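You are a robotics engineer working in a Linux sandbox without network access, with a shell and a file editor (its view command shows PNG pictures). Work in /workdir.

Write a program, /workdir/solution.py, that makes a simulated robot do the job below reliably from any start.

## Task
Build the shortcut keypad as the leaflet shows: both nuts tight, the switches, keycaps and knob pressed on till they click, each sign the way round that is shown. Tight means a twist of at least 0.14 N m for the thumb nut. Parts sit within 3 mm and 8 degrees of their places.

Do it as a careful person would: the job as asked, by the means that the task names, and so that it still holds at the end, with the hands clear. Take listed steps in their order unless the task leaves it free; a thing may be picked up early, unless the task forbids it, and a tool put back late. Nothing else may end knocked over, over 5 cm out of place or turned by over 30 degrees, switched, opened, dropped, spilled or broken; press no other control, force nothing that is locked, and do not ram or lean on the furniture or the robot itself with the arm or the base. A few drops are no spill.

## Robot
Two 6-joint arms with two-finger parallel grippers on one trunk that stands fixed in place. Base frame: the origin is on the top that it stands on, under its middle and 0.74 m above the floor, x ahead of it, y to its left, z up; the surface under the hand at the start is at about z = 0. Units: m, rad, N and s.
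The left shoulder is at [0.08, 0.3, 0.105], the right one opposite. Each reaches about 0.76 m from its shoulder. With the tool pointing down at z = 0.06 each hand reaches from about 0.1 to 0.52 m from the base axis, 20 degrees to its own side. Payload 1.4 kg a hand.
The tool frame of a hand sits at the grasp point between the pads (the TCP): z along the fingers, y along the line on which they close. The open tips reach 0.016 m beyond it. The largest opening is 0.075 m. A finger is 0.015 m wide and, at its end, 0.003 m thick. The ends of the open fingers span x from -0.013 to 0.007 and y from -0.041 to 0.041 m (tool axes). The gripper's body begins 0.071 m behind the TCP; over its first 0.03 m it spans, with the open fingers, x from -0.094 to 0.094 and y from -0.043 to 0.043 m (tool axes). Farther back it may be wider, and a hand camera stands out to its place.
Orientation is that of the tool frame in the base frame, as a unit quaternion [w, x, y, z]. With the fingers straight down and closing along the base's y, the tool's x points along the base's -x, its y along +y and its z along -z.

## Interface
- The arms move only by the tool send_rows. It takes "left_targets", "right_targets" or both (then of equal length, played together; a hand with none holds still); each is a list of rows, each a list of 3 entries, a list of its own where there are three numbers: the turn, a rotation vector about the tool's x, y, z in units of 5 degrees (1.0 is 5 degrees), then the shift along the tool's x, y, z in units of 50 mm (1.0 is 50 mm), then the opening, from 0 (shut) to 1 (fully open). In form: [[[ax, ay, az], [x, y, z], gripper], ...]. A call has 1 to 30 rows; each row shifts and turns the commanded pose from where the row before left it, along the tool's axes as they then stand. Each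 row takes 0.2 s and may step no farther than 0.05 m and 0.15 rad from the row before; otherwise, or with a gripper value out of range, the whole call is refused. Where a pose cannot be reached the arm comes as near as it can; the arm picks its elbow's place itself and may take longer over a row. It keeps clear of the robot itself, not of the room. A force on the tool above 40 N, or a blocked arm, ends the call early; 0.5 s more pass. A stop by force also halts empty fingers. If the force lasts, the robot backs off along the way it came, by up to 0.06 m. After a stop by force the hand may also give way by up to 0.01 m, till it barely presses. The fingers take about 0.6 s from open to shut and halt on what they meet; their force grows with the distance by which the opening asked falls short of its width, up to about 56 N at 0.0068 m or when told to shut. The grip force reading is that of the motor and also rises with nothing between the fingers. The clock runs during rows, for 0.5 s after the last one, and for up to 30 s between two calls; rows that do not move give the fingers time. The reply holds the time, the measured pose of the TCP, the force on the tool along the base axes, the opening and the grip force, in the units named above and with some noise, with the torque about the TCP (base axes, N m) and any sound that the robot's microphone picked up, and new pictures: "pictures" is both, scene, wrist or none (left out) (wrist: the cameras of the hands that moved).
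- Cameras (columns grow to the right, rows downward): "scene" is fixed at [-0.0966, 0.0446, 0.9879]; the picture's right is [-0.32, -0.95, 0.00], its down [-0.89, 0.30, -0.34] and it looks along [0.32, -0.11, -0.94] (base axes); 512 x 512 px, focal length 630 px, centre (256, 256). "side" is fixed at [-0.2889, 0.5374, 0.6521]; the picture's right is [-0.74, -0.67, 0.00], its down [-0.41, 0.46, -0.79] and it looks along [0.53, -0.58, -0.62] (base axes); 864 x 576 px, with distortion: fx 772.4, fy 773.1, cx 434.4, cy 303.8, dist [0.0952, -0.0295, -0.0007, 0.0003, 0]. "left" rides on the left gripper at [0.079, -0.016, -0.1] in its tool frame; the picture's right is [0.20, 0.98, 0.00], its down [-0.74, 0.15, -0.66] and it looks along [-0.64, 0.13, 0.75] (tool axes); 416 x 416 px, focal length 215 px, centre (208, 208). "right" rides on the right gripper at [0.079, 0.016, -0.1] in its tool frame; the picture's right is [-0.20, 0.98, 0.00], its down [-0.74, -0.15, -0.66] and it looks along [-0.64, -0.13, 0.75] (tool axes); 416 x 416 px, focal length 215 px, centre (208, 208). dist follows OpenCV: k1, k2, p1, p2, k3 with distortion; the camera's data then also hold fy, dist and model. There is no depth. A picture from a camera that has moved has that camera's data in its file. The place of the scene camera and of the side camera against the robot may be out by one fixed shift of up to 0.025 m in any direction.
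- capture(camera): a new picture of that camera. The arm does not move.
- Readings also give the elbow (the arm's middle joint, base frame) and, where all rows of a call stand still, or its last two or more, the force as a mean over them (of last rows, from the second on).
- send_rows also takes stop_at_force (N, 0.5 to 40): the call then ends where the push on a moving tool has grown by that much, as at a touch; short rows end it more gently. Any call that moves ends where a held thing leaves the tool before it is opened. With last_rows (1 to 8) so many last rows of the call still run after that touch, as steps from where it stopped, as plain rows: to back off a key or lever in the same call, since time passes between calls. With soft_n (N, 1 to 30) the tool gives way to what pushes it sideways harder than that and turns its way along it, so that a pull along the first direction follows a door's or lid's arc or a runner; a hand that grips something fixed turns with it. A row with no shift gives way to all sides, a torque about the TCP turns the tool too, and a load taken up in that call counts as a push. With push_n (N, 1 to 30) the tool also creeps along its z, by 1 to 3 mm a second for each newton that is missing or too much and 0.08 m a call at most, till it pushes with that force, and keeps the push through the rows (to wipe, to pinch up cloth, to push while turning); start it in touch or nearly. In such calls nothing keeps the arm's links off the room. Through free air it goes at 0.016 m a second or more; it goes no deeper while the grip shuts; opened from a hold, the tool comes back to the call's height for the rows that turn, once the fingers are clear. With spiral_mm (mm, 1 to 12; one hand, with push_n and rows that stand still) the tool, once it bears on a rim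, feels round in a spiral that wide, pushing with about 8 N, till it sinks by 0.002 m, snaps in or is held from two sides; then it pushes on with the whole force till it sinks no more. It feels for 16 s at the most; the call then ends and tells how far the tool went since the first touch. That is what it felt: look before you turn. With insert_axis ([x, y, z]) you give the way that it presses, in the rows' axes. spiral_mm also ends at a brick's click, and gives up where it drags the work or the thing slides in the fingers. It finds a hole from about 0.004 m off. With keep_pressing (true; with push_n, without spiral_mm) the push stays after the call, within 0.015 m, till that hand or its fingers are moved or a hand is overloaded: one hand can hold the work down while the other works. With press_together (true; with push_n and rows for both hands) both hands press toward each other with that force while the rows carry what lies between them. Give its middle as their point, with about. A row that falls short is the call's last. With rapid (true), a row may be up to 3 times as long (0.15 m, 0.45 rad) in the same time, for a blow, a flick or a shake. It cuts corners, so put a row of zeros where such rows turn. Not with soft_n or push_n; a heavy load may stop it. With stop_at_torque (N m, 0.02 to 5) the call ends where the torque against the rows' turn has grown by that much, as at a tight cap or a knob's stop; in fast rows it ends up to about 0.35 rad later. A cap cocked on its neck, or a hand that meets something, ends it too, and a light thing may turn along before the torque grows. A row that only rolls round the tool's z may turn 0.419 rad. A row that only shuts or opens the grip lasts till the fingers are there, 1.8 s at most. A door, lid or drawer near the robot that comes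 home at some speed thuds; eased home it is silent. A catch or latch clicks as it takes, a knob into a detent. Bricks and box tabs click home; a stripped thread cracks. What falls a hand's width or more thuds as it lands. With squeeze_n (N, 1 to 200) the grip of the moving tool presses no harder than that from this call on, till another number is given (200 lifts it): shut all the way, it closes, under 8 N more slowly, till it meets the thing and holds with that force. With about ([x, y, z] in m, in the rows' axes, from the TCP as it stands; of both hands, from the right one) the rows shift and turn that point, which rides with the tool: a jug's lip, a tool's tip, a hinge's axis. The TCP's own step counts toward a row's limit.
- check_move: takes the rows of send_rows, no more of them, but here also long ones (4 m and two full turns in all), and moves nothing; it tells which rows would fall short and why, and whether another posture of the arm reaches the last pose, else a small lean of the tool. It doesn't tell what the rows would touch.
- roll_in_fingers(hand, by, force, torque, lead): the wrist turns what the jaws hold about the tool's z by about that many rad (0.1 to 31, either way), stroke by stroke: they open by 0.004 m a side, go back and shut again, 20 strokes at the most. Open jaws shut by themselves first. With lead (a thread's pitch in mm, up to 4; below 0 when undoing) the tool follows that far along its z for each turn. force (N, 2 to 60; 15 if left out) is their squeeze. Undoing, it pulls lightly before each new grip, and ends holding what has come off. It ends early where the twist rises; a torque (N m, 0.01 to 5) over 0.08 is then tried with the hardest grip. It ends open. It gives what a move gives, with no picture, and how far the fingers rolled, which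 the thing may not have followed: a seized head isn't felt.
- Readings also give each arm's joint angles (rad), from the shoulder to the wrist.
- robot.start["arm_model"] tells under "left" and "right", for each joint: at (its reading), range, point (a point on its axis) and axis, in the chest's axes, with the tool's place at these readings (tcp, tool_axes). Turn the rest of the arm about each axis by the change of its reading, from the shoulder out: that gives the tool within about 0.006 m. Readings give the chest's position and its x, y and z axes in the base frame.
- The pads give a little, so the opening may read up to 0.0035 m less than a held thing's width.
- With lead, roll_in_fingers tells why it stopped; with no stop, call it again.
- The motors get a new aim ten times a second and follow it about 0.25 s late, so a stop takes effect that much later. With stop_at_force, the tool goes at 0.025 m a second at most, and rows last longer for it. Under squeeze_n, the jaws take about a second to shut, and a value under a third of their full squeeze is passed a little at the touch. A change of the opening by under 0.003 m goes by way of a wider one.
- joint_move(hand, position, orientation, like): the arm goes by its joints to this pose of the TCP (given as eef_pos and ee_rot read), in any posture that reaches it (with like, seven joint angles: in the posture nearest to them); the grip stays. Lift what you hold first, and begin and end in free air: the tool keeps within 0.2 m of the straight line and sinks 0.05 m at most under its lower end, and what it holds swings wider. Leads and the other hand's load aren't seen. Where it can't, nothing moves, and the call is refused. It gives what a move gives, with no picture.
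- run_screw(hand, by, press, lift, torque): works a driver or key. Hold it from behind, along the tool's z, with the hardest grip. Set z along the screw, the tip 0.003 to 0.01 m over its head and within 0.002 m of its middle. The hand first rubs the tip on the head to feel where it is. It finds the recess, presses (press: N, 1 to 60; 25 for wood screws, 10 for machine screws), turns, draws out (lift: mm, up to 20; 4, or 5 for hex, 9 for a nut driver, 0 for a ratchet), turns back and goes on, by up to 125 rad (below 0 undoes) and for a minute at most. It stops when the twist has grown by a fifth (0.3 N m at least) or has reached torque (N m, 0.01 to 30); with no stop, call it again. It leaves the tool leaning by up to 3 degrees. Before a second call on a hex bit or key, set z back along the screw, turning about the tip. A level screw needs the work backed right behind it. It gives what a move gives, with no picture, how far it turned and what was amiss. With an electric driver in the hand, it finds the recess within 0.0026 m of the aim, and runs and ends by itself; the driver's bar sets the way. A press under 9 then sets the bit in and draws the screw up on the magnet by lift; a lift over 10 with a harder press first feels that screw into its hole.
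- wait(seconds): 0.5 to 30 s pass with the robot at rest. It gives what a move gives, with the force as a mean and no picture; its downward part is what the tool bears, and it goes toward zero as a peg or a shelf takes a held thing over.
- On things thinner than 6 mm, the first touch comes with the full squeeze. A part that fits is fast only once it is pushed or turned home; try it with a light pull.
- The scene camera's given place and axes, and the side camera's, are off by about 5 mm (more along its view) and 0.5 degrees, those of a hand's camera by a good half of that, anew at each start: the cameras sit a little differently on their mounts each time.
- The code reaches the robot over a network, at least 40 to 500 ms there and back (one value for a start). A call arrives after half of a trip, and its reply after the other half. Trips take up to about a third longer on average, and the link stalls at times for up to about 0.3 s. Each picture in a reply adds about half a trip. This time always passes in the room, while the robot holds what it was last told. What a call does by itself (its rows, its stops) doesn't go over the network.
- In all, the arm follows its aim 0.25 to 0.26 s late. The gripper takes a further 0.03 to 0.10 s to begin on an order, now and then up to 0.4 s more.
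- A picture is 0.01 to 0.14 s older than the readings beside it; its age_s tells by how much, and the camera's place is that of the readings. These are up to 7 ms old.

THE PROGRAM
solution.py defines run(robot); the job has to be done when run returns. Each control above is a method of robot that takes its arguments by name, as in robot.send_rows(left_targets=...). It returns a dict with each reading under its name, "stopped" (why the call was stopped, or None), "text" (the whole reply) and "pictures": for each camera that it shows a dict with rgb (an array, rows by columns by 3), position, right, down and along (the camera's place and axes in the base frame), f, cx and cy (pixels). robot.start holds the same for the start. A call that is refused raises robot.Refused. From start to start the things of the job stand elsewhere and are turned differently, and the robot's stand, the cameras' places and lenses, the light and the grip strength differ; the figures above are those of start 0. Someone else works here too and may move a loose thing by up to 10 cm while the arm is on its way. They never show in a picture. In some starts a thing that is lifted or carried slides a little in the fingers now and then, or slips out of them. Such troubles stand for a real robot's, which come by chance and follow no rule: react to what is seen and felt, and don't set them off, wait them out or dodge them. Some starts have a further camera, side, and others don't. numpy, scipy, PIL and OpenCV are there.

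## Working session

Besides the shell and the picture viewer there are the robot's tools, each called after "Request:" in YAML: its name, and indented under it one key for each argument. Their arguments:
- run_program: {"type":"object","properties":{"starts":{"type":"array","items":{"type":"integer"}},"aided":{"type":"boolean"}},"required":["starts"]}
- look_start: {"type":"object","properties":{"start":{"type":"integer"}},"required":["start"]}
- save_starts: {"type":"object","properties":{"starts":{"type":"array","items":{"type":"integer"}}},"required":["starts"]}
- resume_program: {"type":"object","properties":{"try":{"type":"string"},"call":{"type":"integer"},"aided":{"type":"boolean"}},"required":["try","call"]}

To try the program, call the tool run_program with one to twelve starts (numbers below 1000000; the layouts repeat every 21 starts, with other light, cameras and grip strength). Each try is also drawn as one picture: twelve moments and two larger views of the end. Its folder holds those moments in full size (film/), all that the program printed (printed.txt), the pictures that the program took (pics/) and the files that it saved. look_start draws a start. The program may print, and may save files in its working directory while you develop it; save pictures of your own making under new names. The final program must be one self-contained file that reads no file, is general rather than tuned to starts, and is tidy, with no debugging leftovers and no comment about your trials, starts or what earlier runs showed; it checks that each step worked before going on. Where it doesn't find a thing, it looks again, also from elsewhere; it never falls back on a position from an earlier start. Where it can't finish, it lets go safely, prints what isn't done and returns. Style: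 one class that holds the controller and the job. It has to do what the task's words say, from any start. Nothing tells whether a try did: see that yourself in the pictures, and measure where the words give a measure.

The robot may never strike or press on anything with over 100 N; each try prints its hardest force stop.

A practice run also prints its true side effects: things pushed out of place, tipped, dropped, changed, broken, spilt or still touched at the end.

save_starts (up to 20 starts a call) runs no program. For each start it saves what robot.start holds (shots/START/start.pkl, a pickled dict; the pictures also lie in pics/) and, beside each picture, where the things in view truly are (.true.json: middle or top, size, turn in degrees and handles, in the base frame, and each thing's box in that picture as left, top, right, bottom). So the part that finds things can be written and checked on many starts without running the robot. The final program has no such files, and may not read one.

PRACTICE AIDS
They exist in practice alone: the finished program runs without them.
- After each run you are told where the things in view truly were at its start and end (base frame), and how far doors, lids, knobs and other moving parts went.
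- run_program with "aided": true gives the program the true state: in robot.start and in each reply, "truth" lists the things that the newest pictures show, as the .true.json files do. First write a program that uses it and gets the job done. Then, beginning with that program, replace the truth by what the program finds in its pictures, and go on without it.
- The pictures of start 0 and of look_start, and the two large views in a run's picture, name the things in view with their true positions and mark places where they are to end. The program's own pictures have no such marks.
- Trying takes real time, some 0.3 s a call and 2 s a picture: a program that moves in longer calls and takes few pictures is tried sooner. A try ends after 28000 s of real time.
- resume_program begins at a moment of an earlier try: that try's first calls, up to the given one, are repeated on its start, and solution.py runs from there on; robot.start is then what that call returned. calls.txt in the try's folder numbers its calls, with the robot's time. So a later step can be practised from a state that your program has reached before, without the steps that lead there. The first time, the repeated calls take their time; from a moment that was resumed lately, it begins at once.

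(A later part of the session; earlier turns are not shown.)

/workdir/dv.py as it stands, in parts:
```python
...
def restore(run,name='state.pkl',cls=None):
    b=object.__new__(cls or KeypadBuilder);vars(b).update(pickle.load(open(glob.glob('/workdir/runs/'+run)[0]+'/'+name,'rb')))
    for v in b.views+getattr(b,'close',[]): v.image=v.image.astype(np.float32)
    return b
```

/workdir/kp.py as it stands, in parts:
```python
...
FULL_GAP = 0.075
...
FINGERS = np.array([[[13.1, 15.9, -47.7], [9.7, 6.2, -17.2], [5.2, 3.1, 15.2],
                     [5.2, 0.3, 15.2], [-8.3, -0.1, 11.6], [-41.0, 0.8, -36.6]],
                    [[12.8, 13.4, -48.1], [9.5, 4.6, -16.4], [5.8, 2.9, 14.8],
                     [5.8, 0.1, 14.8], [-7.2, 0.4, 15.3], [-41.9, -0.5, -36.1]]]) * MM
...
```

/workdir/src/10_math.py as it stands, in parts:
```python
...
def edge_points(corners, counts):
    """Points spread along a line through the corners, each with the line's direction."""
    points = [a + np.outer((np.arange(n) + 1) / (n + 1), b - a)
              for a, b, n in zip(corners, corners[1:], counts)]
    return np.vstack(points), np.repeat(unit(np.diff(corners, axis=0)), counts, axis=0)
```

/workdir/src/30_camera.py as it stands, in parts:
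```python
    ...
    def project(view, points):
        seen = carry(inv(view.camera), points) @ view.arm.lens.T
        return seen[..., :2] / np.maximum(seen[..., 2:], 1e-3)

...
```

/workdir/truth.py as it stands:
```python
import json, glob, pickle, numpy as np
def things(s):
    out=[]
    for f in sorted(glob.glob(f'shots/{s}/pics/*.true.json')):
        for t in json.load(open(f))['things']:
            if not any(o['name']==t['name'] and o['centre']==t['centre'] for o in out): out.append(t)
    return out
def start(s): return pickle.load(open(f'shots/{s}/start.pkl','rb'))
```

```bash
cd /workdir; cat src/20_arm.py src/30_camera.py
```

```text
class KeypadBuilder:
    """The controller of both arms, and the job."""

    def __init__(self, robot):
        self.robot = robot
        self.reply = robot.start
        self.arms = [self.make_arm('left', 1), self.make_arm('right', -1)]
        self.sounds = []
        self.views = []
        self.things = {}

    # ------------------------------------------------------------------ kinematics

    def make_arm(self, name, side):
        start = self.robot.start
        model, picture = start['arm_model'][name], start['pictures'][name]
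        chest = np.array([0, 0, start['chest position'][2]])
        home = np.array(model['at'])[JOINTS]
        tool_axes = Rotation.from_matrix(np.array(model['tool_axes']).T).as_matrix()
        camera_axes = np.c_[picture['right'], picture['down'], picture['along']]
        camera = frame(Rotation.from_matrix(camera_axes).as_matrix(), picture['position'])
        tcp = frame(tool_axes, model['tcp'] + chest)
        lens = np.array([[picture['f'], 0, picture['cx'] - 0.5],
                         [0, picture['f'], picture['cy'] - 0.5], [0, 0, 1]])
        return Record(name=name, side=side, home=home, limits=np.array(model['range'])[JOINTS],
                      points=np.array(model['point'])[JOINTS] + chest,
                      axes=unit(np.array(model['axis'])[JOINTS]), tcp=tcp, lens=lens,
                      mount=inv(tcp) @ camera, errors=USUAL_ERRORS.copy(), motor=home.copy(),
                      link=home.copy(), aim=home.copy(), opening=1.0, gap=FULL_GAP, held=None)

    @staticmethod
    def chain(arm, joints):
        """The tool's pose as the motors tell it, with each joint's axis and a point on it."""
        spins = turn(arm.axes * (joints - arm.home)[..., None])
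        steps = frame(spins, arm.points - (spins @ arm.points[..., None])[..., 0])
        poses = np.stack(list(itertools.accumulate(np.moveaxis(steps, -3, 0), np.matmul)), -3)
        axes = (poses[..., :3, :3] @ arm.axes[..., None])[..., 0]
        points = (poses[..., :3, :3] @ arm.points[..., None])[..., 0] + poses[..., :3, 3]
        return poses[..., 5, :, :] @ arm.tcp, axes, points

    def jacobian(self, arm, joints):
        tcp, axes, points = self.chain(arm, joints)
        shifts = np.cross(axes, tcp[..., None, :3, 3] - points)
        return np.swapaxes(np.concatenate([shifts, axes], -1), -1, -2)

    def tool(self, arm, joints=None, errors=None):
        """The tool's true pose: the joints are off, and they sag under the links' weight."""
        joints = arm.link if joints is None else joints
        offset, sag, foot, _ = np.moveaxis(arm.errors if errors is None else errors, -2, 0)
        tcp, axes, points = self.chain(arm, joints)
        middles = points.copy()
        middles[..., 1:3, :] = (points[..., 1:3, :] + points[..., 2:4, :]) / 2
        middles[..., 5, :] = (tcp @ [-0.04, 0, -0.12, 1])[..., :3]
        beyond = np.triu(np.tile(LINK_MASSES, (6, 1)))
        levers = beyond @ middles - beyond.sum(1)[:, None] * points
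        torques = (axes * np.cross(levers, [0, 0, -9.81])).sum(-1)
        return twist(foot) @ self.chain(arm, joints + offset + sag * torques)[0]

    def solve(self, arm, goal, margin=0.03):
        """The joints that truly put the tool at the goals, and which goals they reach."""
        wrist = goal @ [-0.044, 0, -0.166, 1]
        bearing = np.arctan2(wrist[..., 1] - arm.points[0, 1], wrist[..., 0] - arm.points[0, 0])
        roll = (np.arctan2(-goal[..., 0, 1], goal[..., 1, 1]) - bearing + np.pi) % (2 * np.pi) - np.pi
        joints = np.stack(np.broadcast_arrays(-bearing * arm.side, 0.3, 1.6, 1.2, 1.57, roll * arm.side), -1)
        for _ in range(12):
            pose = self.tool(arm, joints)
            skew = np.cross(pose[..., :3, :3], goal[..., :3, :3], axis=-2).sum(-1) / 2
            error = np.concatenate([(goal - pose)[..., :3, 3], skew], -1)
            if abs(error).max() < 1e-5:
                break
            jacobian = self.jacobian(arm, joints)
            flipped = np.swapaxes(jacobian, -1, -2)
            step = np.linalg.solve(flipped @ jacobian + 1e-6 * np.eye(6), flipped @ error[..., None])[..., 0]
            joints = joints + step / np.maximum(1, abs(step).max(-1, keepdims=True) / 0.5)
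        inside = (joints > arm.limits[:, 0] + margin) & (joints < arm.limits[:, 1] - margin)
        return joints, inside.all(-1) & (abs(error).max(-1) < 2e-4)

    # ------------------------------------------------------------------ motion

    def read_joints(self, arm):
        """The joint readings, made finer by the reading of the tool's pose."""
        joints = np.array(self.reply[arm.name + '_joint angles'])[JOINTS]
        w, x, y, z = self.reply[arm.name + '_ee_rot']
        pose = self.chain(arm, joints)[0]
        error = np.r_[self.reply[arm.name + '_eef_pos'] - pose[:3, 3],
                      (Rotation.from_quat([x, y, z, w]) * Rotation.from_matrix(pose[:3, :3].T)).as_rotvec()]
        weights = 1 / np.repeat([5e-5, 6e-4], 3)
        system = self.jacobian(arm, joints) * weights[:, None]
        return joints + np.linalg.solve(system.T @ system + np.eye(6) / 5e-4 ** 2, system.T @ (error * weights))

    def rows(self, arm, path):
        poses = self.chain(arm, np.vstack([arm.aim, path]))[0]
        steps = [untwist(step) for step in inv(poses[:-1]) @ poses[1:]]
        return [[(step[3:] / (5 * DEG)).tolist(), (step[:3] / 0.05).tolist(), arm.opening] for step in steps]

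    def send(self, arm, path, free=True, look=False, **options):
        """Plays joint aims, one a row.  In free air, a joint cannot trail by more than friction holds."""
        path = list(path) + [path[-1]] * look
        while len(path) > 30:
            self.send(arm, path[:24], free, **options)
            path = path[24:]
        self.reply = self.robot.send_rows(**{arm.name + '_targets': self.rows(arm, path)},
                                          pictures='wrist' if look else 'none', **options)
        self.sounds += re.findall('snap|click|pop|thud|crack', str(self.reply.get('heard', '')))
        motor = self.read_joints(arm)
        moved, lag = motor - arm.motor, path[-1] - motor
        if self.reply['stopped']:
            lag = 0 * lag
        elif free:
            slid = abs(moved) > 0.003 + 2 * BACKLASH
            lag = np.clip(lag, np.where(slid & (moved > 0), 0.3 * SLIDE, -STICK),
                          np.where(slid & (moved < 0), -0.3 * SLIDE, STICK))
        arm.motor, arm.aim = motor, motor + lag
        arm.link = np.clip(arm.link, motor - BACKLASH, motor + BACKLASH)
        arm.gap = self.reply[arm.name + '_finger_gap']
        return self.make_view(arm) if look else None

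    def glide(self, arm, joints, pace=1.0, **options):
        """Goes straight in joint space, aiming beyond the goal by what friction will take."""
        goal = joints + np.tanh((joints - arm.link) / 0.01) * (SLIDE + BACKLASH)
        poses = self.chain(arm, np.linspace(arm.aim, goal, 21))[0]
        steps = np.array([untwist(step) for step in inv(poses[:-1]) @ poses[1:]]) * 20
        count = max(norm(steps[:, :3], axis=1).max() / 0.04, norm(steps[:, 3:], axis=1).max() / 0.135)
        path = np.linspace(arm.aim, goal, int(count / pace) + 2)[1:]
        return self.send(arm, path, rapid=pace > 1, **options)

    def move(self, arm, pose, **options):
        return self.glide(arm, self.solve(arm, pose)[0], **options)

    def grip(self, arm, gap, **options):
        arm.opening = float(np.clip(gap / FULL_GAP, 0, 1))
        return self.send(arm, [arm.aim], free=False, **options)

    # ------------------------------------------------------------------ pictures

    def make_view(self, arm):
        view = Record(arm=arm, image=np.asarray(self.reply['pictures'][arm.name]['rgb'], np.float32),
                      joints=arm.link.copy(), gap=arm.gap)
        self.place_view(view)
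        return view

    def place_view(self, view):
        """Works out where a picture was taken from, and which of its pixels the gripper leaves free."""
        arm = view.arm
        view.tool = self.tool(arm, view.joints)
        view.camera = view.tool @ twist(arm.errors[3]) @ arm.mount
        view.free = np.ones(view.image.shape[:2], np.uint8)
        view.free[int(0.69 * len(view.free)):] = 0
        for side, pair in itertools.product((-1, 1), zip(FINGER_SECTIONS, FINGER_SECTIONS[1:])):
            corners = [[x, side * (view.gap / 2 + y), z] for z, low, high, thick in pair
                       for x in (low - MM, high + MM) for y in (-0.6 * MM, thick + MM)]
            self.cover(view, carry(view.tool, np.array(corners) + [0, 0, MM]))

    @staticmethod
    def project(view, points):
        seen = carry(inv(view.camera), points) @ view.arm.lens.T
        return seen[..., :2] / np.maximum(seen[..., 2:], 1e-3)

    def cover(self, view, points):
        hull = cv2.convexHull(self.project(view, points).clip(-2000, 2000).astype(np.float32))
        cv2.fillConvexPoly(view.free, hull.round().astype(np.int32), 0)

    @staticmethod
    def flatten(view, plane, size, pixel):
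        """The picture as if seen from straight above a plane (rows along y), and each pixel's worth."""
        width, height = size
        to_plane = np.array([[pixel, 0, -pixel * (width - 1) / 2], [0, pixel, -pixel * (height - 1) / 2],
                             [0, 0, 0], [0, 0, 1]])
        to_camera = (inv(view.camera) @ plane @ to_plane)[:3]
        warp = view.arm.lens @ to_camera
        image = cv2.warpPerspective(view.image, warp, size, flags=cv2.WARP_INVERSE_MAP | cv2.INTER_CUBIC)
        free = cv2.warpPerspective(view.free, warp, size, flags=cv2.WARP_INVERSE_MAP | cv2.INTER_NEAREST)
        columns, rows = np.arange(width, dtype=np.float32), np.arange(height, dtype=np.float32)[:, None]
        x, y, z = (a * columns + b * rows + c for a, b, c in to_camera.astype(np.float32))
        distance = np.sqrt(x * x + y * y + z * z)
        above = (inv(plane) @ view.camera)[2, 3]
        return image, free * (z > 0) * (distance < 0.45) * np.float32(above * 0.25 ** 2) / distance ** 3

    def find_edges(self, view, points, tangents, reach):
        """For points of a model: how far off the best edge lies, along which normal, and how clear it is."""
        pixels = self.project(view, points)
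        along = unit(self.project(view, points + 1e-4 * tangents) - pixels)
        normals = np.c_[along[:, 1], -along[:, 0]]
        offsets = np.arange(-reach - 1, reach + 1.01, 0.25)
        grid = pixels[:, None] + normals[:, None] * offsets[:, None]
        profile = sum(cv2.remap(view.image, (grid + shift * along[:, None]).astype(np.float32), None,
                                cv2.INTER_CUBIC) for shift in (-0.8, 0, 0.8)) / 3
        slope, offsets = norm(profile[:, 4:] - profile[:, :-4], axis=2), offsets[3:-3]
        before, middle, after = slope[:, :-2], slope[:, 1:-1], slope[:, 2:]
        merit = (middle >= before) * (middle > after) * np.sqrt(middle) * np.exp(-0.5 * (offsets / reach) ** 2)
        best = np.arange(len(points)), merit.argmax(1)
        fraction = (before - after)[best] / np.minimum((before - 2 * middle + after)[best], -1e-6) / 2
        weight = (merit[best] > 0) * middle[best] / (middle[best] + 10)
        return offsets[best[1]] + 0.25 * fraction.clip(-1, 1), normals, weight

    def track(self, views, shape, pose, spread, reaches):
        """Fits a shape's edges to the pictures.  The spread (mm and degrees, in the shape's frame) says how
        far the pose may be off.  Gives the pose, the share of edges that fit, and how many were in view."""
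        spread = np.asarray(spread) * np.repeat([MM, DEG], 3)
        change, fitting, count = np.zeros(6), 0.0, 0
        for reach in reaches:
            slopes, offsets, weights, now = [], [], [], pose @ twist(change * spread)
            for view in views:
                eye = (inv(now) @ view.camera)[:3, 3]
                pixels = self.project(view, carry(now, shape.points)).round().astype(int)
                inside = (pixels > 2).all(1) & (pixels < len(view.free) - 3).all(1)
                inside[inside] = view.free[pixels[inside, 1], pixels[inside, 0]]
                seen = inside & ((unit(eye - shape.points) * shape.facing).sum(1) > 0.15)
                if seen.sum() < 4:
                    continue
                offset, normals, weight = self.find_edges(
                    view, carry(now, shape.points[seen]), shape.tangents[seen] @ now[:3, :3].T, reach)
                nudged = pose @ twist((change + 1e-3 * np.eye(7, 6, -1)) * spread)
                moved = (self.project(view, carry(nudged, shape.points[seen])) * normals).sum(-1)
                slopes.append((moved[1:] - moved[0]).T / 1e-3)
                offsets.append(offset)
                weights.append(weight)
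            if not slopes:
                return pose, 0.0, 0
            slope, offset, weight = np.vstack(slopes), np.concatenate(offsets), np.concatenate(weights)
            step, scale = np.zeros(6), 0.25 * reach
            for _ in range(4):
                trust = weight / (scale ** 2 + (offset - slope @ step) ** 2)
                step = np.linalg.solve(slope.T @ (slope * trust[:, None]) + np.eye(6),
                                       slope.T @ (trust * offset) - change)
            change = change + step
            fitting, count = (weight * (abs(offset - slope @ step) < 0.7)).mean(), len(weight)
        return pose @ twist(change * spread), fitting, count

    # ------------------------------------------------------------------ calibration

    def calibrate_mount(self, arm):
        """Finds the camera's place on the hand from the open fingers, which all its pictures have in common."""
        views = [view for view in self.views if view.arm is arm]
        still = Record(arm=arm, image=np.median([view.image for view in views], 0), camera=arm.mount,
                       free=np.ones_like(views[0].free))
        edges = [edge_points((corners + [0, FULL_GAP / 2, 0]) * [1, side * arm.side, 1], [10, 8, 2, 3, 14])
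                 for side, corners in zip((-1, 1), FINGERS)]
        points, tangents = (np.vstack(part) for part in zip(*edges))
        seen = inv(arm.mount)
        shape = Record(points=carry(seen, points), tangents=tangents @ seen[:3, :3].T, facing=np.array([0, 0, -1]))
        pose, fitting, _ = self.track([still], shape, arm.mount, [1.5, 1.5, 4, 0.2, 0.2, 0.2],
                                      (10, 8, 6, 4, 3, 2, 1.5))
        arm.mount = arm.mount @ inv(pose) @ arm.mount
        return fitting

    def match_features(self):
        """Pairs of rays from two pictures that point at the same bit of the table or of what lies on it."""
        sift = cv2.SIFT_create(600, contrastThreshold=0.008)
        found, matches = [], []
        for view in self.views:
            middle = view.camera[:2, 3] + 0.1 * view.camera[:2, 2]
            image, worth = self.flatten(view, level(*middle), (560, 560), MM)
            grey = cv2.cvtColor(image, cv2.COLOR_RGB2GRAY).clip(0, 255).astype(np.uint8)
            mask = cv2.erode((worth > 0.2).astype(np.uint8), np.ones((15, 15)), borderValue=0)
            keys = list({key.pt: key for key in sift.detect(grey, mask) if key.size < 16}.values())
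            for key in keys:
                key.angle = 0
            keys, looks = sift.compute(grey, keys)
            if len(keys) > 2:
                places = middle + (np.array([key.pt for key in keys]) - 279.75) * MM
                rays = carry(inv(view.camera), np.c_[places, np.zeros(len(keys))])
                found.append((view, places, rays, np.sqrt(looks / looks.sum(1, keepdims=True))))
        for (a, (_, places, rays, looks)), (b, other) in itertools.combinations(enumerate(found), 2):
            unlike = np.sqrt(np.maximum(2 - 2 * looks @ other[3].T, 0))
            unlike[abs(places[:, None] - other[1]).max(2) > 0.06] = 0.75
            partner, (best, second) = unlike.argmin(1), np.partition(unlike, 1, axis=1).T[:2]
            mutual = unlike.argmin(0)[partner] == np.arange(len(partner))
            for i in np.flatnonzero(mutual & (best < 0.8 * second) & (best < 0.5)):
                matches.append(((a, b), (rays[i], other[2][partner[i]])))
        return [entry[0] for entry in found], *(np.array(part) for part in zip(*matches))

    def calibrate_arms(self):
        """Fits both arms' errors so that matched rays meet, the lowest of them on the table."""
        views, pairs, rays = self.match_features()
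        spread = np.array([ERROR_SPREAD] * 2)
        basis = np.diag(spread.ravel())[spread.ravel() > 0].reshape(-1, *spread.shape)
        state = np.zeros(len(basis))
        for scale in np.array([20, 16, 12, 8, 5, 3, 2, 1.5, 1, 1, 0.7, 0.7, 0.5, 0.5]) * MM:
            nudged = state + 1e-4 * np.eye(len(state) + 1, len(state), -1)
            errors = USUAL_ERRORS + np.tensordot(nudged, basis, 1)
            cameras = np.zeros((len(errors), len(views), 4, 4))
            for arm, own in zip(self.arms, np.moveaxis(errors[:, None], 2, 0)):
                index = [i for i, view in enumerate(views) if view.arm is arm]
                joints = np.array([views[i].joints for i in index])
                cameras[:, index] = self.tool(arm, joints, own) @ twist(own[..., 3, :]) @ arm.mount
            directions = np.einsum('...ij,...j', cameras[:, :, :3, :3][:, pairs], rays)
            slants, eyes = directions[..., :2] / directions[..., 2:], cameras[:, :, :3, 3][:, pairs]
            hits = eyes[..., :2] - slants * eyes[..., 2:]
            apart, parallax = hits[:, :, 0] - hits[:, :, 1], unit(slants[:, :, 0] - slants[:, :, 1])
            misses = np.stack([(apart * parallax).sum(-1),
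                               apart[..., 0] * parallax[..., 1] - apart[..., 1] * parallax[..., 0]], -1)
            sunk, aside = misses[0].T
            height = -sunk / (norm(slants[0, :, 0] - slants[0, :, 1], axis=1) + 1e-9)
            meet = (abs(height - 0.01) < 0.025 + 5 * scale) / (1 + (aside / scale) ** 2) ** 2
            cells = np.unique((hits[0, :, 0] // 0.02).clip(-99, 99) @ [1000, 1], return_inverse=True)[1]
            meet = meet / (1 + np.bincount(cells, meet)[cells] / 15)
            low = meet / (1 + (sunk / (scale * np.where(sunk > 0, 4, 1))) ** 2) ** 2
            weight = np.c_[low, meet].ravel() / max(scale / 2, 0.5 * MM) ** 2
            slope = (misses[1:] - misses[0]).reshape(len(state), -1).T / 1e-4
            state = state - np.linalg.solve(slope.T @ (slope * weight[:, None]) + np.eye(len(state)),
                                            slope.T @ (weight * misses[0].ravel()) + state)
        for arm, own in zip(self.arms, USUAL_ERRORS + np.tensordot(state, basis, 1)):
            arm.errors = own
        return np.mean(abs(aside) < MM)

    def calibrate(self):
        fingers = [self.calibrate_mount(arm) for arm in self.arms]
        for view in self.views:
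            self.place_view(view)
        agreeing = self.calibrate_arms()
        for view in self.views:
            self.place_view(view)
        return fingers, agreeing

    def survey(self):
        for arm in self.arms:
            self.views.append(self.send(arm, [arm.aim], look=True))
            self.glide(arm, PARK)
        for arm in self.arms:
            for joints in SURVEY:
                self.views.append(self.glide(arm, np.array(joints), look=True))
            self.glide(arm, PARK)
```

```bash
cd /workdir; cat solution.py dv.py
```

```text
import sys; sys.path.insert(0,'/workdir')
from dv import *
import truth
def run(robot):
    r=Tap(robot);b=KeypadBuilder(r);s=int(os.getcwd().split('start')[-1]);close=[];rng=np.random.default_rng(s)
    T=[t for t in truth.things(s%21)]
    try:
        b.survey();t=time.time();c=b.calibrate();print(np.round(c[0],2).tolist(),round(c[1],2),'%.0fs'%(time.time()-t))
        W={}
        for l in r.log:
            for t in l[2].get('truth',[]): W[t['name'],tuple(t['centre'])]=t
        T=[t for t in W.values() if 'amplifier' not in t['name']];py=[t for t in T if 'plate' in t['name']][0]['centre'][1];b.T=T
        for a in b.arms:
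            for t in T:
                x,y,z=t['centre'];d=np.array([x-.06,y-.3*a.side])
                if y*a.side<-.02 or not .16<norm(d)<.44 or np.hypot(x,y)<.13 or y<py-.3: continue
                yaw=np.arctan2(d[1],d[0])+rng.choice([-1,1])*rng.uniform(.3 if x<.36 else .9,1.5);x=min(x,.42)
                P=level(x,y,np.array([.09,.07,.045 if z<.01 and 'board' not in t['name'] else .06]),yaw)@DOWN
                q,ok=b.solve(a,P)
                if not ok.all() or 'every row' not in r.check_move(**{a.name+'_targets':b.rows(a,np.vstack([np.linspace(a.aim,q[0],10),q]))})['text']: continue
                a.opening=.6;b.glide(a,q[0])
                for j in q[1:]: v=b.glide(a,j,look=True);v.truth=b.reply['truth'];v.of=t['name'];close.append(pack(v))
                b.glide(a,q[0])
            b.glide(a,PARK)
    finally:
        save(b,close=close);print([i for i,l in enumerate(r.log) if any('out of reach' in k for k in l[2]) or l[2].get('stopped')])
import os
for k in('OMP_NUM_THREADS','OPENBLAS_NUM_THREADS'): os.environ[k]='1'
import sys,pickle,glob,time; sys.path.insert(0,'/workdir')
from kp import *
import kp
cv2.setNumThreads(1)
np.set_printoptions(suppress=True,linewidth=220,precision=1)
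class Tap:
    """logs every call"""
    def __init__(s,r): s.r=r;s.start=r.start;s.Refused=r.Refused;s.log=[('start',{},r.start)]
    def __getattr__(s,n):
        def f(**k):
            r=getattr(s.r,n)(**k);s.log.append((n,k,r));return r
        return f
def pack(v): return Record(**{**vars(v),'image':v.image.astype(np.uint8)})
def save(b,name='state.pkl',**extra):
    d={k:v for k,v in vars(b).items() if k not in('robot','reply','views')};d['views']=[pack(v) for v in b.views];d.update(extra);pickle.dump(d,open(name,'wb'))
def restore(run,name='state.pkl',cls=None):
    b=object.__new__(cls or KeypadBuilder);vars(b).update(pickle.load(open(glob.glob('/workdir/runs/'+run)[0]+'/'+name,'rb')))
    for v in b.views+getattr(b,'close',[]): v.image=v.image.astype(np.float32)
    return b
```

```bash
cd /workdir; cat ctl.py; cat dev.py | head -80; cat truth.py mont.py last.py
```

```text
from dev import *
KIN=np.array([3.5,7,4.5,5,5,5])*1e-3;STAT=np.array([8,18,10,13,13,13])*1e-3;LASH=np.array([2.2,0,0,0,0,0])*1e-3
class C(Z):
    def init(s,h):
        s.h=h;s.K=s.k[h];s.qm=qest(s.K,s.last,h);s.ql=s.qm.copy();c=s.K.ik(s.cmd[h],s.qm);s.qc=s.qm+np.clip(c-s.qm,-STAT,STAT);s.cmd[h]=s.K.fk(s.qc)
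    def path(s,qs,free=True,**k):
        h=s.h;K=s.K;rows=sum([s.rows(h,K.fk(q),n=1) for q in qs],[]);s.call('send_rows',**{h+'_targets':rows},**k)
        q=qest(K,s.last,h);d=q-s.qm;s.qm=q;s.ql=np.clip(s.ql,q-LASH,q+LASH);lag=qs[-1]-q
        if s.last['stopped']: lag=lag*0
        elif free:
            mv=abs(d)>.003+2*LASH
            lag=np.clip(lag,np.where(mv&(d>0),.3*KIN,-STAT),np.where(mv&(d<0),-.3*KIN,STAT))
        s.qc=q+lag;s.cmd[h]=K.fk(s.qc)
    def fk(s,q): return tool(s.K,CAL[s.h][0],q)
    def move(s,T,**k):
        K=s.K;q1=K.ik(s.read_for(s.h,T));d=q1-s.ql;q1=q1+np.tanh(d/.01)*(KIN+LASH);q0=s.qc;n=1
        while True:
            qs=[q0+(q1-q0)*i/n for i in range(n+1)];Ts=[K.fk(q) for q in qs]
            if all(np.linalg.norm(a[:3,3]-b[:3,3])<.04 and np.linalg.norm(logR(a[:3,:3].T@b[:3,:3]))<.14 for a,b in zip(Ts,Ts[1:])):break
            n+=1
        s.path(qs[1:],**k);return (s.fk(s.ql)-T)[:3,3]*1e3
    def land(s,z):
        q=s.ql.copy()
        for i in range(3): q[1]+=(z-s.fk(q)[2,3])/s.K.fk(q,True)[1][2,1]
        return q
    def hover(s,T,up):
        q=s.K.ik(s.read_for(s.h,T));q[1]+=up/s.K.fk(q,True)[1][2,1];return s.fk(q)
    def trim(s,p,tol=.0003,n=10):
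        for i in range(n+1):
            q=s.land(p[2]);J=s.K.fk(q,True)[1];d=np.zeros(6);d[:3]=np.linalg.solve(J[:3,:3],p-s.fk(q)[:3,3]);d[1]=0
            mv=abs(d)*np.linalg.norm(J[:2],axis=0)>tol
            if not mv.any() or i==n: break
            sg=np.sign(d);lag=s.qc-s.qm;gap=sg*(s.ql+sg*LASH-s.qm)
            lag=np.where(mv,sg*np.maximum(sg*lag+np.maximum(.6*abs(d),.0012),KIN+gap+abs(d)),lag*np.array([1,.3,.3,.3,.3,.3]))
            s.path([s.qm+lag])
        return i,(s.fk(q)[:2,3]-p[:2])*1e3
    def sink(s,z,over=0,n=2,**k):
        lag=(s.qc-s.qm)*np.array([.6,1,0,.3,.3,.3]);q0=s.qm+lag;q1=q0.copy();q1[1]=s.land(z-over)[1]+KIN[1]*np.sign(s.land(z-over)[1]-s.ql[1])
        s.path([q0]+[q0+(q1-q0)*(i+1)/n for i in range(n)],**k)
def tpos(x,name,near=None):
    x.pic(x.h);T=[t for t in x.log[-1][2]['truth'] if t['name'].startswith(name)]
    t=T[0] if near is None else min(T,key=lambda t:np.linalg.norm(np.array(t['centre'][:2])-near[:2]));return np.array(t['centre']),t['yaw']
def grab(x,name,near,z,g=.45,sq=20,fold=90,pref=None):
    h=x.h;az=np.degrees(np.arctan2(near[1]-(.3 if h=='left' else -.3),near[0]-.06));x.g[h]=g
    T=x.fk(x.ql);T[2,3]=.085;x.move(T)
    x.move(mk(down(az),[*near,.07]));p,yaw=tpos(x,name,near)
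    pref=az if pref is None else pref
    yaw=pref+(yaw-pref+fold/2)%fold-fold/2;R=down(yaw);T=mk(R,[*p[:2],z])
    x.move(x.hover(T,.03));x.pic(h);x.move(x.hover(T,.008));x.trim(T[:3,3],.0007);x.sink(z);x.pic(h)
    x.grip(h,0,squeeze_n=sq);rep(x,h,'grip');x.move(mk(R,[*p[:2],.075]));print(tpos(x,name,p))
def press(x,dz,n=3,**k):
    T=x.cmd[x.h].copy();qs=[]
    for i in range(n): T[2,3]-=dz/n;qs.append(x.K.ik(T,x.qc))
    x.path(qs,free=False,**k)
def probe(x,name,goal,R,z,offs,over,stop):
    T=mk(R,[*goal,z]);x.move(mk(R,[*goal,.08]));x.move(x.hover(T,.014));ds=[]
    for i in range(3):
        x.move(x.hover(mk(R,[*(goal+i*np.array([.0007,.0013])),z]),.014-.002*i));ds.append(tpos(x,name)[0]-x.fk(x.ql)[:3,3]);print('inhand',(ds[-1]*1e3).round(1))
    d=np.mean(ds,0)[:2]
    for o in offs:
        p=np.r_[goal-d+np.array(o)*1e-3,z];x.move(x.hover(mk(R,p),.012));x.move(x.hover(mk(R,p),.006));x.trim(p);x.sink(z,.003,free=False)
        s='%s n%d'%(o,len(x.log)-1)
        for dz in [0]+over:
            if dz: press(x,dz)
            F=x.fk(x.ql);s+=' | %s %.0fN %s'%(((F[:3,3]-np.r_[goal-d,0])*1e3).round(1),x.last[x.h+'_wrist_force'][2],x.last.get('heard',''))
        print(s,tpos(x,name))
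        if F[2,3]<stop or 'snap' in s or 'click' in s: break
def st(x,tag,*names):
    F=x.fk(x.ql);r=x.last;s='%s n%d %s lag %s F%s g%.1f %s'%(tag,len(x.log)-1,(F[:3,3]*1e3).round(1),((x.cmd[x.h]-x.K.fk(x.qm))[:3,3]*1e3).round(),r[x.h+'_wrist_force'],r[x.h+'_finger_gap']*1e3,r.get('heard',''))
    if names:
        x.pic(x.h)
        for n in names: s+=' '+str(tr(x,n)[:1])
    print(s)
def grab2(x,name,near,z,shift=(0,0),g=.45,sq=20,fold=90,pref=None):
    h=x.h;az=np.degrees(np.arctan2(near[1]-(.3 if h=='left' else -.3),near[0]-.06));x.g[h]=g
    T=x.fk(x.ql);T[2,3]=.075;x.move(T)
    x.move(mk(down(az),[*near,.07]))
    for k in range(3):
        p,yaw=tpos(x,name,near);pref=az if pref is None else pref
        yaw=pref+(yaw-pref+fold/2)%fold-fold/2;R=down(yaw);T=mk(R,[*(p[:2]+shift),z])
        x.move(x.hover(T,.03))
        if np.linalg.norm(tpos(x,name,p)[0]-p)<.002: break
    x.move(x.hover(T,.008));x.trim(T[:3,3],.0007);x.sink(z);x.pic(h)
    x.grip(h,0,squeeze_n=sq);rep(x,h,'grip');x.move(mk(R,[*p[:2],.075]))
def poke(x,p,R,*names):
    x.g[x.h]=0;x.move(x.hover(mk(R,p),.02));x.move(x.hover(mk(R,p),.006));x.trim(np.array(p),.0005);x.sink(p[2],.002,free=False);st(x,'touch',*names)
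    for i in range(2): press(x,.01,2);st(x,'press',*names)
    for i in range(2): press(x,-.018,2);st(x,'ease',*names)
import sys; sys.path.insert(0,'/workdir')
from calib0 import *
CAL=pickle.load(open('/workdir/cal0.pkl','rb'))
class Z(Y):
    def show(s,h): pass
    def q(s,h): return s.k[h].ik(pose(s.last,h),jq(s.last,h))
    def true(s,h): return tool(s.k[h],CAL[h][0],s.q(h))
    def read_for(s,h,T):
        K=s.k[h];M=T.copy()
        for i in range(5):
            q=K.ik(M);A=tool(K,CAL[h][0],q);M=mk(T[:3,:3]@A[:3,:3].T@M[:3,:3],M[:3,3]+T[:3,3]-A[:3,3])
        return M
    def say(s,h,tag=''):
        T=s.true(h);r=s.last
        print(tag,len(s.log)-1,(T[:3,3]*1e3).round(1),'lag',((s.cmd[h]-pose(r,h))[:3,3]*1e3).round(1),'F',r[h+'_wrist_force'],'gap',r[h+'_finger_gap'],r[h+'_finger_force'],r['stopped'],[(k,v) for k,v in r.items() if k not in s.r.start and k not in('truth',) and 'mean' not in k and 'allow' not in k])
    def to(s,h,p,R,tol=.0004,**k):
        M=s.read_for(h,mk(R,p))
        if np.linalg.norm(M[:3,3]-s.cmd[h][:3,3])>.06 or np.linalg.norm(logR(M[:3,:3].T@s.cmd[h][:3,:3]))>.3: s.goj(h,M[:3,3],M[:3,:3])
        else: s.go(h,M[:3,3],M[:3,:3],step=.01)
        K=s.k[h];qt=K.ik(M,jq(s.last,h))
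        for i in range(8):
            A=pose(s.last,h);e=M[:3,3]-A[:3,3]
            if np.linalg.norm(e)<tol: break
            qc=K.ik(s.cmd[h],jq(s.last,h))
            C=K.fk(qc+(qt-qest(K,s.last,h))); s.go(h,C[:3,3],C[:3,:3])
        s.say(h,'to i%d e%.1f'%(i,np.linalg.norm(e)*1e3))
    def pic(s,*cams):
        for c in cams: s.call('capture',camera=c)
    def sync(s,h): s.cmd[h]=pose(s.last,h)
    def rel(s,h,d,**k):
        s.go(h,s.cmd[h][:3,3]+d,**k)
    def still(s,h,n,**k):
        return s.call('send_rows',**{h+'_targets':[[[0,0,0],[0,0,0],s.g[h]]]*n},**k)
def truth(robot,name,i=0): return [t for t in robot.start['truth'] if t['name'].startswith(name)][i]
def resumed(robot,run,call):
    L=pickle.load(open(glob.glob('/workdir/runs/'+run)[0]+'/log.pkl','rb'))
    if 'arm_model' not in robot.start: robot.start['arm_model']=L[0][2]['arm_model']
    x=Z(robot); x.log=L[:call+1]; x.cmd=L[call][3]
    for l in L[1:call+1]:
        for h in x.g:
            if h+'_targets' in l[1]: x.g[h]=l[1][h+'_targets'][-1][2]
    return x
import glob
xs=np.arange(-.06,.061,.024)
PLATE=cat([box(0,0,.214,.048,0,.005)]+[box(x,0,.0144,.0144,0,.001) for x in xs]+[circ(x,0,.0028,0,8) for x in(-.095,.095)])
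BOARD=cat([box(0,0,.21,.044,0,.004)]+[box(x,.013,.0045,.003,0) for x in xs]+[box(x,0,.003,.003,0) for x in xs[:5]]+[circ(x,0,.0065,0.001,12) for x in(-.095,.095)])
KP=flat(.2090,-.0187,-92.8)
def inhand(x,h,mod,G):
    x.pic(h);img=x.log[-1][2]['pictures'][h]['rgb'].astype(np.float32);Xc=CAL[h][1];mask=np.ones((416,416),bool)
    b=max((track(img,mask,M,*mod) for M in coarse(img,mask,inv(Xc)@G,*mod)),key=lambda o:o[1]);G=Xc@b[0];W=inv(KP)@x.true(h)@G
    print(' inhand',int(b[1]),(G[:3,3]*1e3).round(1),np.degrees(logR(G[:3,:3]@DOWN.T)).round(2),'holes',(W@[-.095,0,0,1]*1e3).round(1)[:3],(W@[.095,0,0,1]*1e3).round(1)[:3])
    return G
def toT(x,h,T,tol=.0004): x.to(h,T[:3,3],T[:3,:3],tol)
def find(x,h,name,near):
    x.pic(h);T=[t for t in x.log[-1][2]['truth'] if t['name'].startswith(name)]
    t=min(T,key=lambda t:np.linalg.norm(np.array(t['centre'][:2])-near));return np.array(t['centre'][:2]),t['yaw']
def lower(x,h,d,f,tag='down'):
    x.rel(h,[0,0,-d],step=.002,stop_at_force=f); st=x.last['stopped']
    if st: x.sync(h)
    T=inv(KP)@x.true(h);print(tag,len(x.log)-1,(T[:3,3]*1e3).round(1),x.last[h+'_wrist_force'],x.last[h+'_finger_gap'],(st or '')[25:60],extra(x));return st
def extra(x): return [(k,v) for k,v in x.last.items() if k not in x.r.start and k not in('truth',) and 'mean' not in k and 'allow' not in k and 'stopped' not in k]
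def rep(x,h,tag):
    T=inv(KP)@x.true(h);print(tag,len(x.log)-1,(T[:3,3]*1e3).round(1),np.degrees(logR(T[:3,:3]@DOWN.T)).round(1),x.last[h+'_wrist_force'],x.last[h+'_ft_torque'][2],x.last[h+'_finger_gap'],x.last['stopped'],extra(x))
def tr(x,name):
    return [(t['centre'],t['yaw']) for t in x.log[-1][2].get('truth',[]) if t['name'].startswith(name)]
def fetch(x,h,name,near,z,g=.45,sq=20,fold=90,pref=None):
    az=np.degrees(np.arctan2(near[1]-(.3 if h=='left' else -.3),near[0]-.06));x.g[h]=g
    x.to(h,[*near,.08],down(az),.003);p,yaw=find(x,h,name,near)
    pref=az if pref is None else pref
    yaw=pref+(yaw-pref+fold/2)%fold-fold/2;R=down(yaw)
    x.to(h,[*p,.045],R,.001);x.pic(h);x.to(h,[*p,z],R,.001);x.pic(h)
    x.grip(h,0,squeeze_n=sq);rep(x,h,'grip');x.to(h,[*p,.08],R,.003);x.pic(h);print(tr(x,name))
import json, glob, pickle, numpy as np
def things(s):
    out=[]
    for f in sorted(glob.glob(f'shots/{s}/pics/*.true.json')):
        for t in json.load(open(f))['things']:
            if not any(o['name']==t['name'] and o['centre']==t['centre'] for o in out): out.append(t)
    return out
def start(s): return pickle.load(open(f'shots/{s}/start.pkl','rb'))
import sys, cv2, numpy as np
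def mont(files, cols, out, scale=1.0, crop=None):
    ims=[]
    for f in files:
        im=cv2.imread(f) if isinstance(f,str) else f
        if im is None: continue
        if crop: im=im[crop[1]:crop[3],crop[0]:crop[2]]
        if scale!=1: im=cv2.resize(im,None,fx=scale,fy=scale,interpolation=cv2.INTER_CUBIC if scale>1 else cv2.INTER_AREA)
        ims.append(im)
    h=max(i.shape[0] for i in ims); w=max(i.shape[1] for i in ims)
    rows=(len(ims)+cols-1)//cols
    M=np.zeros((rows*h,cols*w,3),np.uint8)
    for k,i in enumerate(ims):
        M[(k//cols)*h:(k//cols)*h+i.shape[0],(k%cols)*w:(k%cols)*w+i.shape[1]]=i
    cv2.imwrite(out,M)
import sys,glob
from mont import *
# usage: last.py run cam idxs cols scale [crop]
run=sorted(glob.glob('runs/*'))[-1] if sys.argv[1]=='-' else glob.glob('runs/'+sys.argv[1])[0]
fs=[f for f in sorted(glob.glob(run+'/pics/*.png')) if any(f.endswith(c+'.png') for c in sys.argv[2].split(','))]
sel=eval('np.array(fs)[%s]'%sys.argv[3]);print(run,len(fs),[f.split('/')[-1] for f in sel])
mont([str(f) for f in sel],int(sys.argv[4]),'view/a.png',float(sys.argv[5]),eval(sys.argv[6]) if len(sys.argv)>6 else None)
```

```bash
cd /workdir; cat > a1.py <<'E'
from dv import *
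b=restore(sys.argv[1])
ims=[]
for arm in b.arms:
    views=[v for v in b.views if v.arm is arm]
    still=Record(arm=arm,image=np.median([v.image for v in views],0),camera=arm.mount)
    im=cv2.resize(still.image.clip(0,255).astype(np.uint8),None,fx=3,fy=3,interpolation=cv2.INTER_CUBIC)
    for side,c in zip((-1,1),FINGERS):
        p,_=edge_points((c+[0,FULL_GAP/2,0])*[1,side*arm.side,1],[10,8,2,3,14])
        for u in b.project(still,p): cv2.circle(im,tuple(((u+.5)*3).astype(int)),1,(255,0,0),-1)
    ims.append(im[450:950])
    print(arm.mount[:3,3]*1e3);print(arm.errors*1e3)
cv2.imwrite('view/a.png',np.vstack(ims)[...,::-1])
print(len(b.close),[v.of for v in b.close][::2])
print(b.T[0])
E
python3 a1.py 036*
```

```text
[ 75.6 -15.5 -91.9]
[[-26.2 -22.3   5.8  38.8  13.5   8.7]
 [  0.    4.7  -0.2  30.1  68.5   0. ]
 [  0.4   1.    2.3  -2.6 -23.3   0. ]
 [  2.2  -3.6  -0.5  13.2   6.6   8.9]]
[ 74.9  15.8 -98.5]
[[ 31.   -5.   47.6 -96.6 -56.7  37.8]
 [  0.    0.9  -1.1  14.4  39.9   0. ]
 [ -0.4  -1.    1.4  -2.7 -13.6   0. ]
 [  0.3  -0.1   0.2   0.2   3.9   0.6]]
16 ['keypad base', 'thumb nut', 'blue key switch', 'green key switch', 'keypad base', 'circuit board', 'switch plate', 'knurled knob']
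{'name': 'keypad base', 'centre': [0.202, -0.019, 0.019], 'size': [0.226, 0.074, 0.037], 'yaw': -92.0, 'tilt': 0, 'foot_top_z': [0.0, 0.037]}
```

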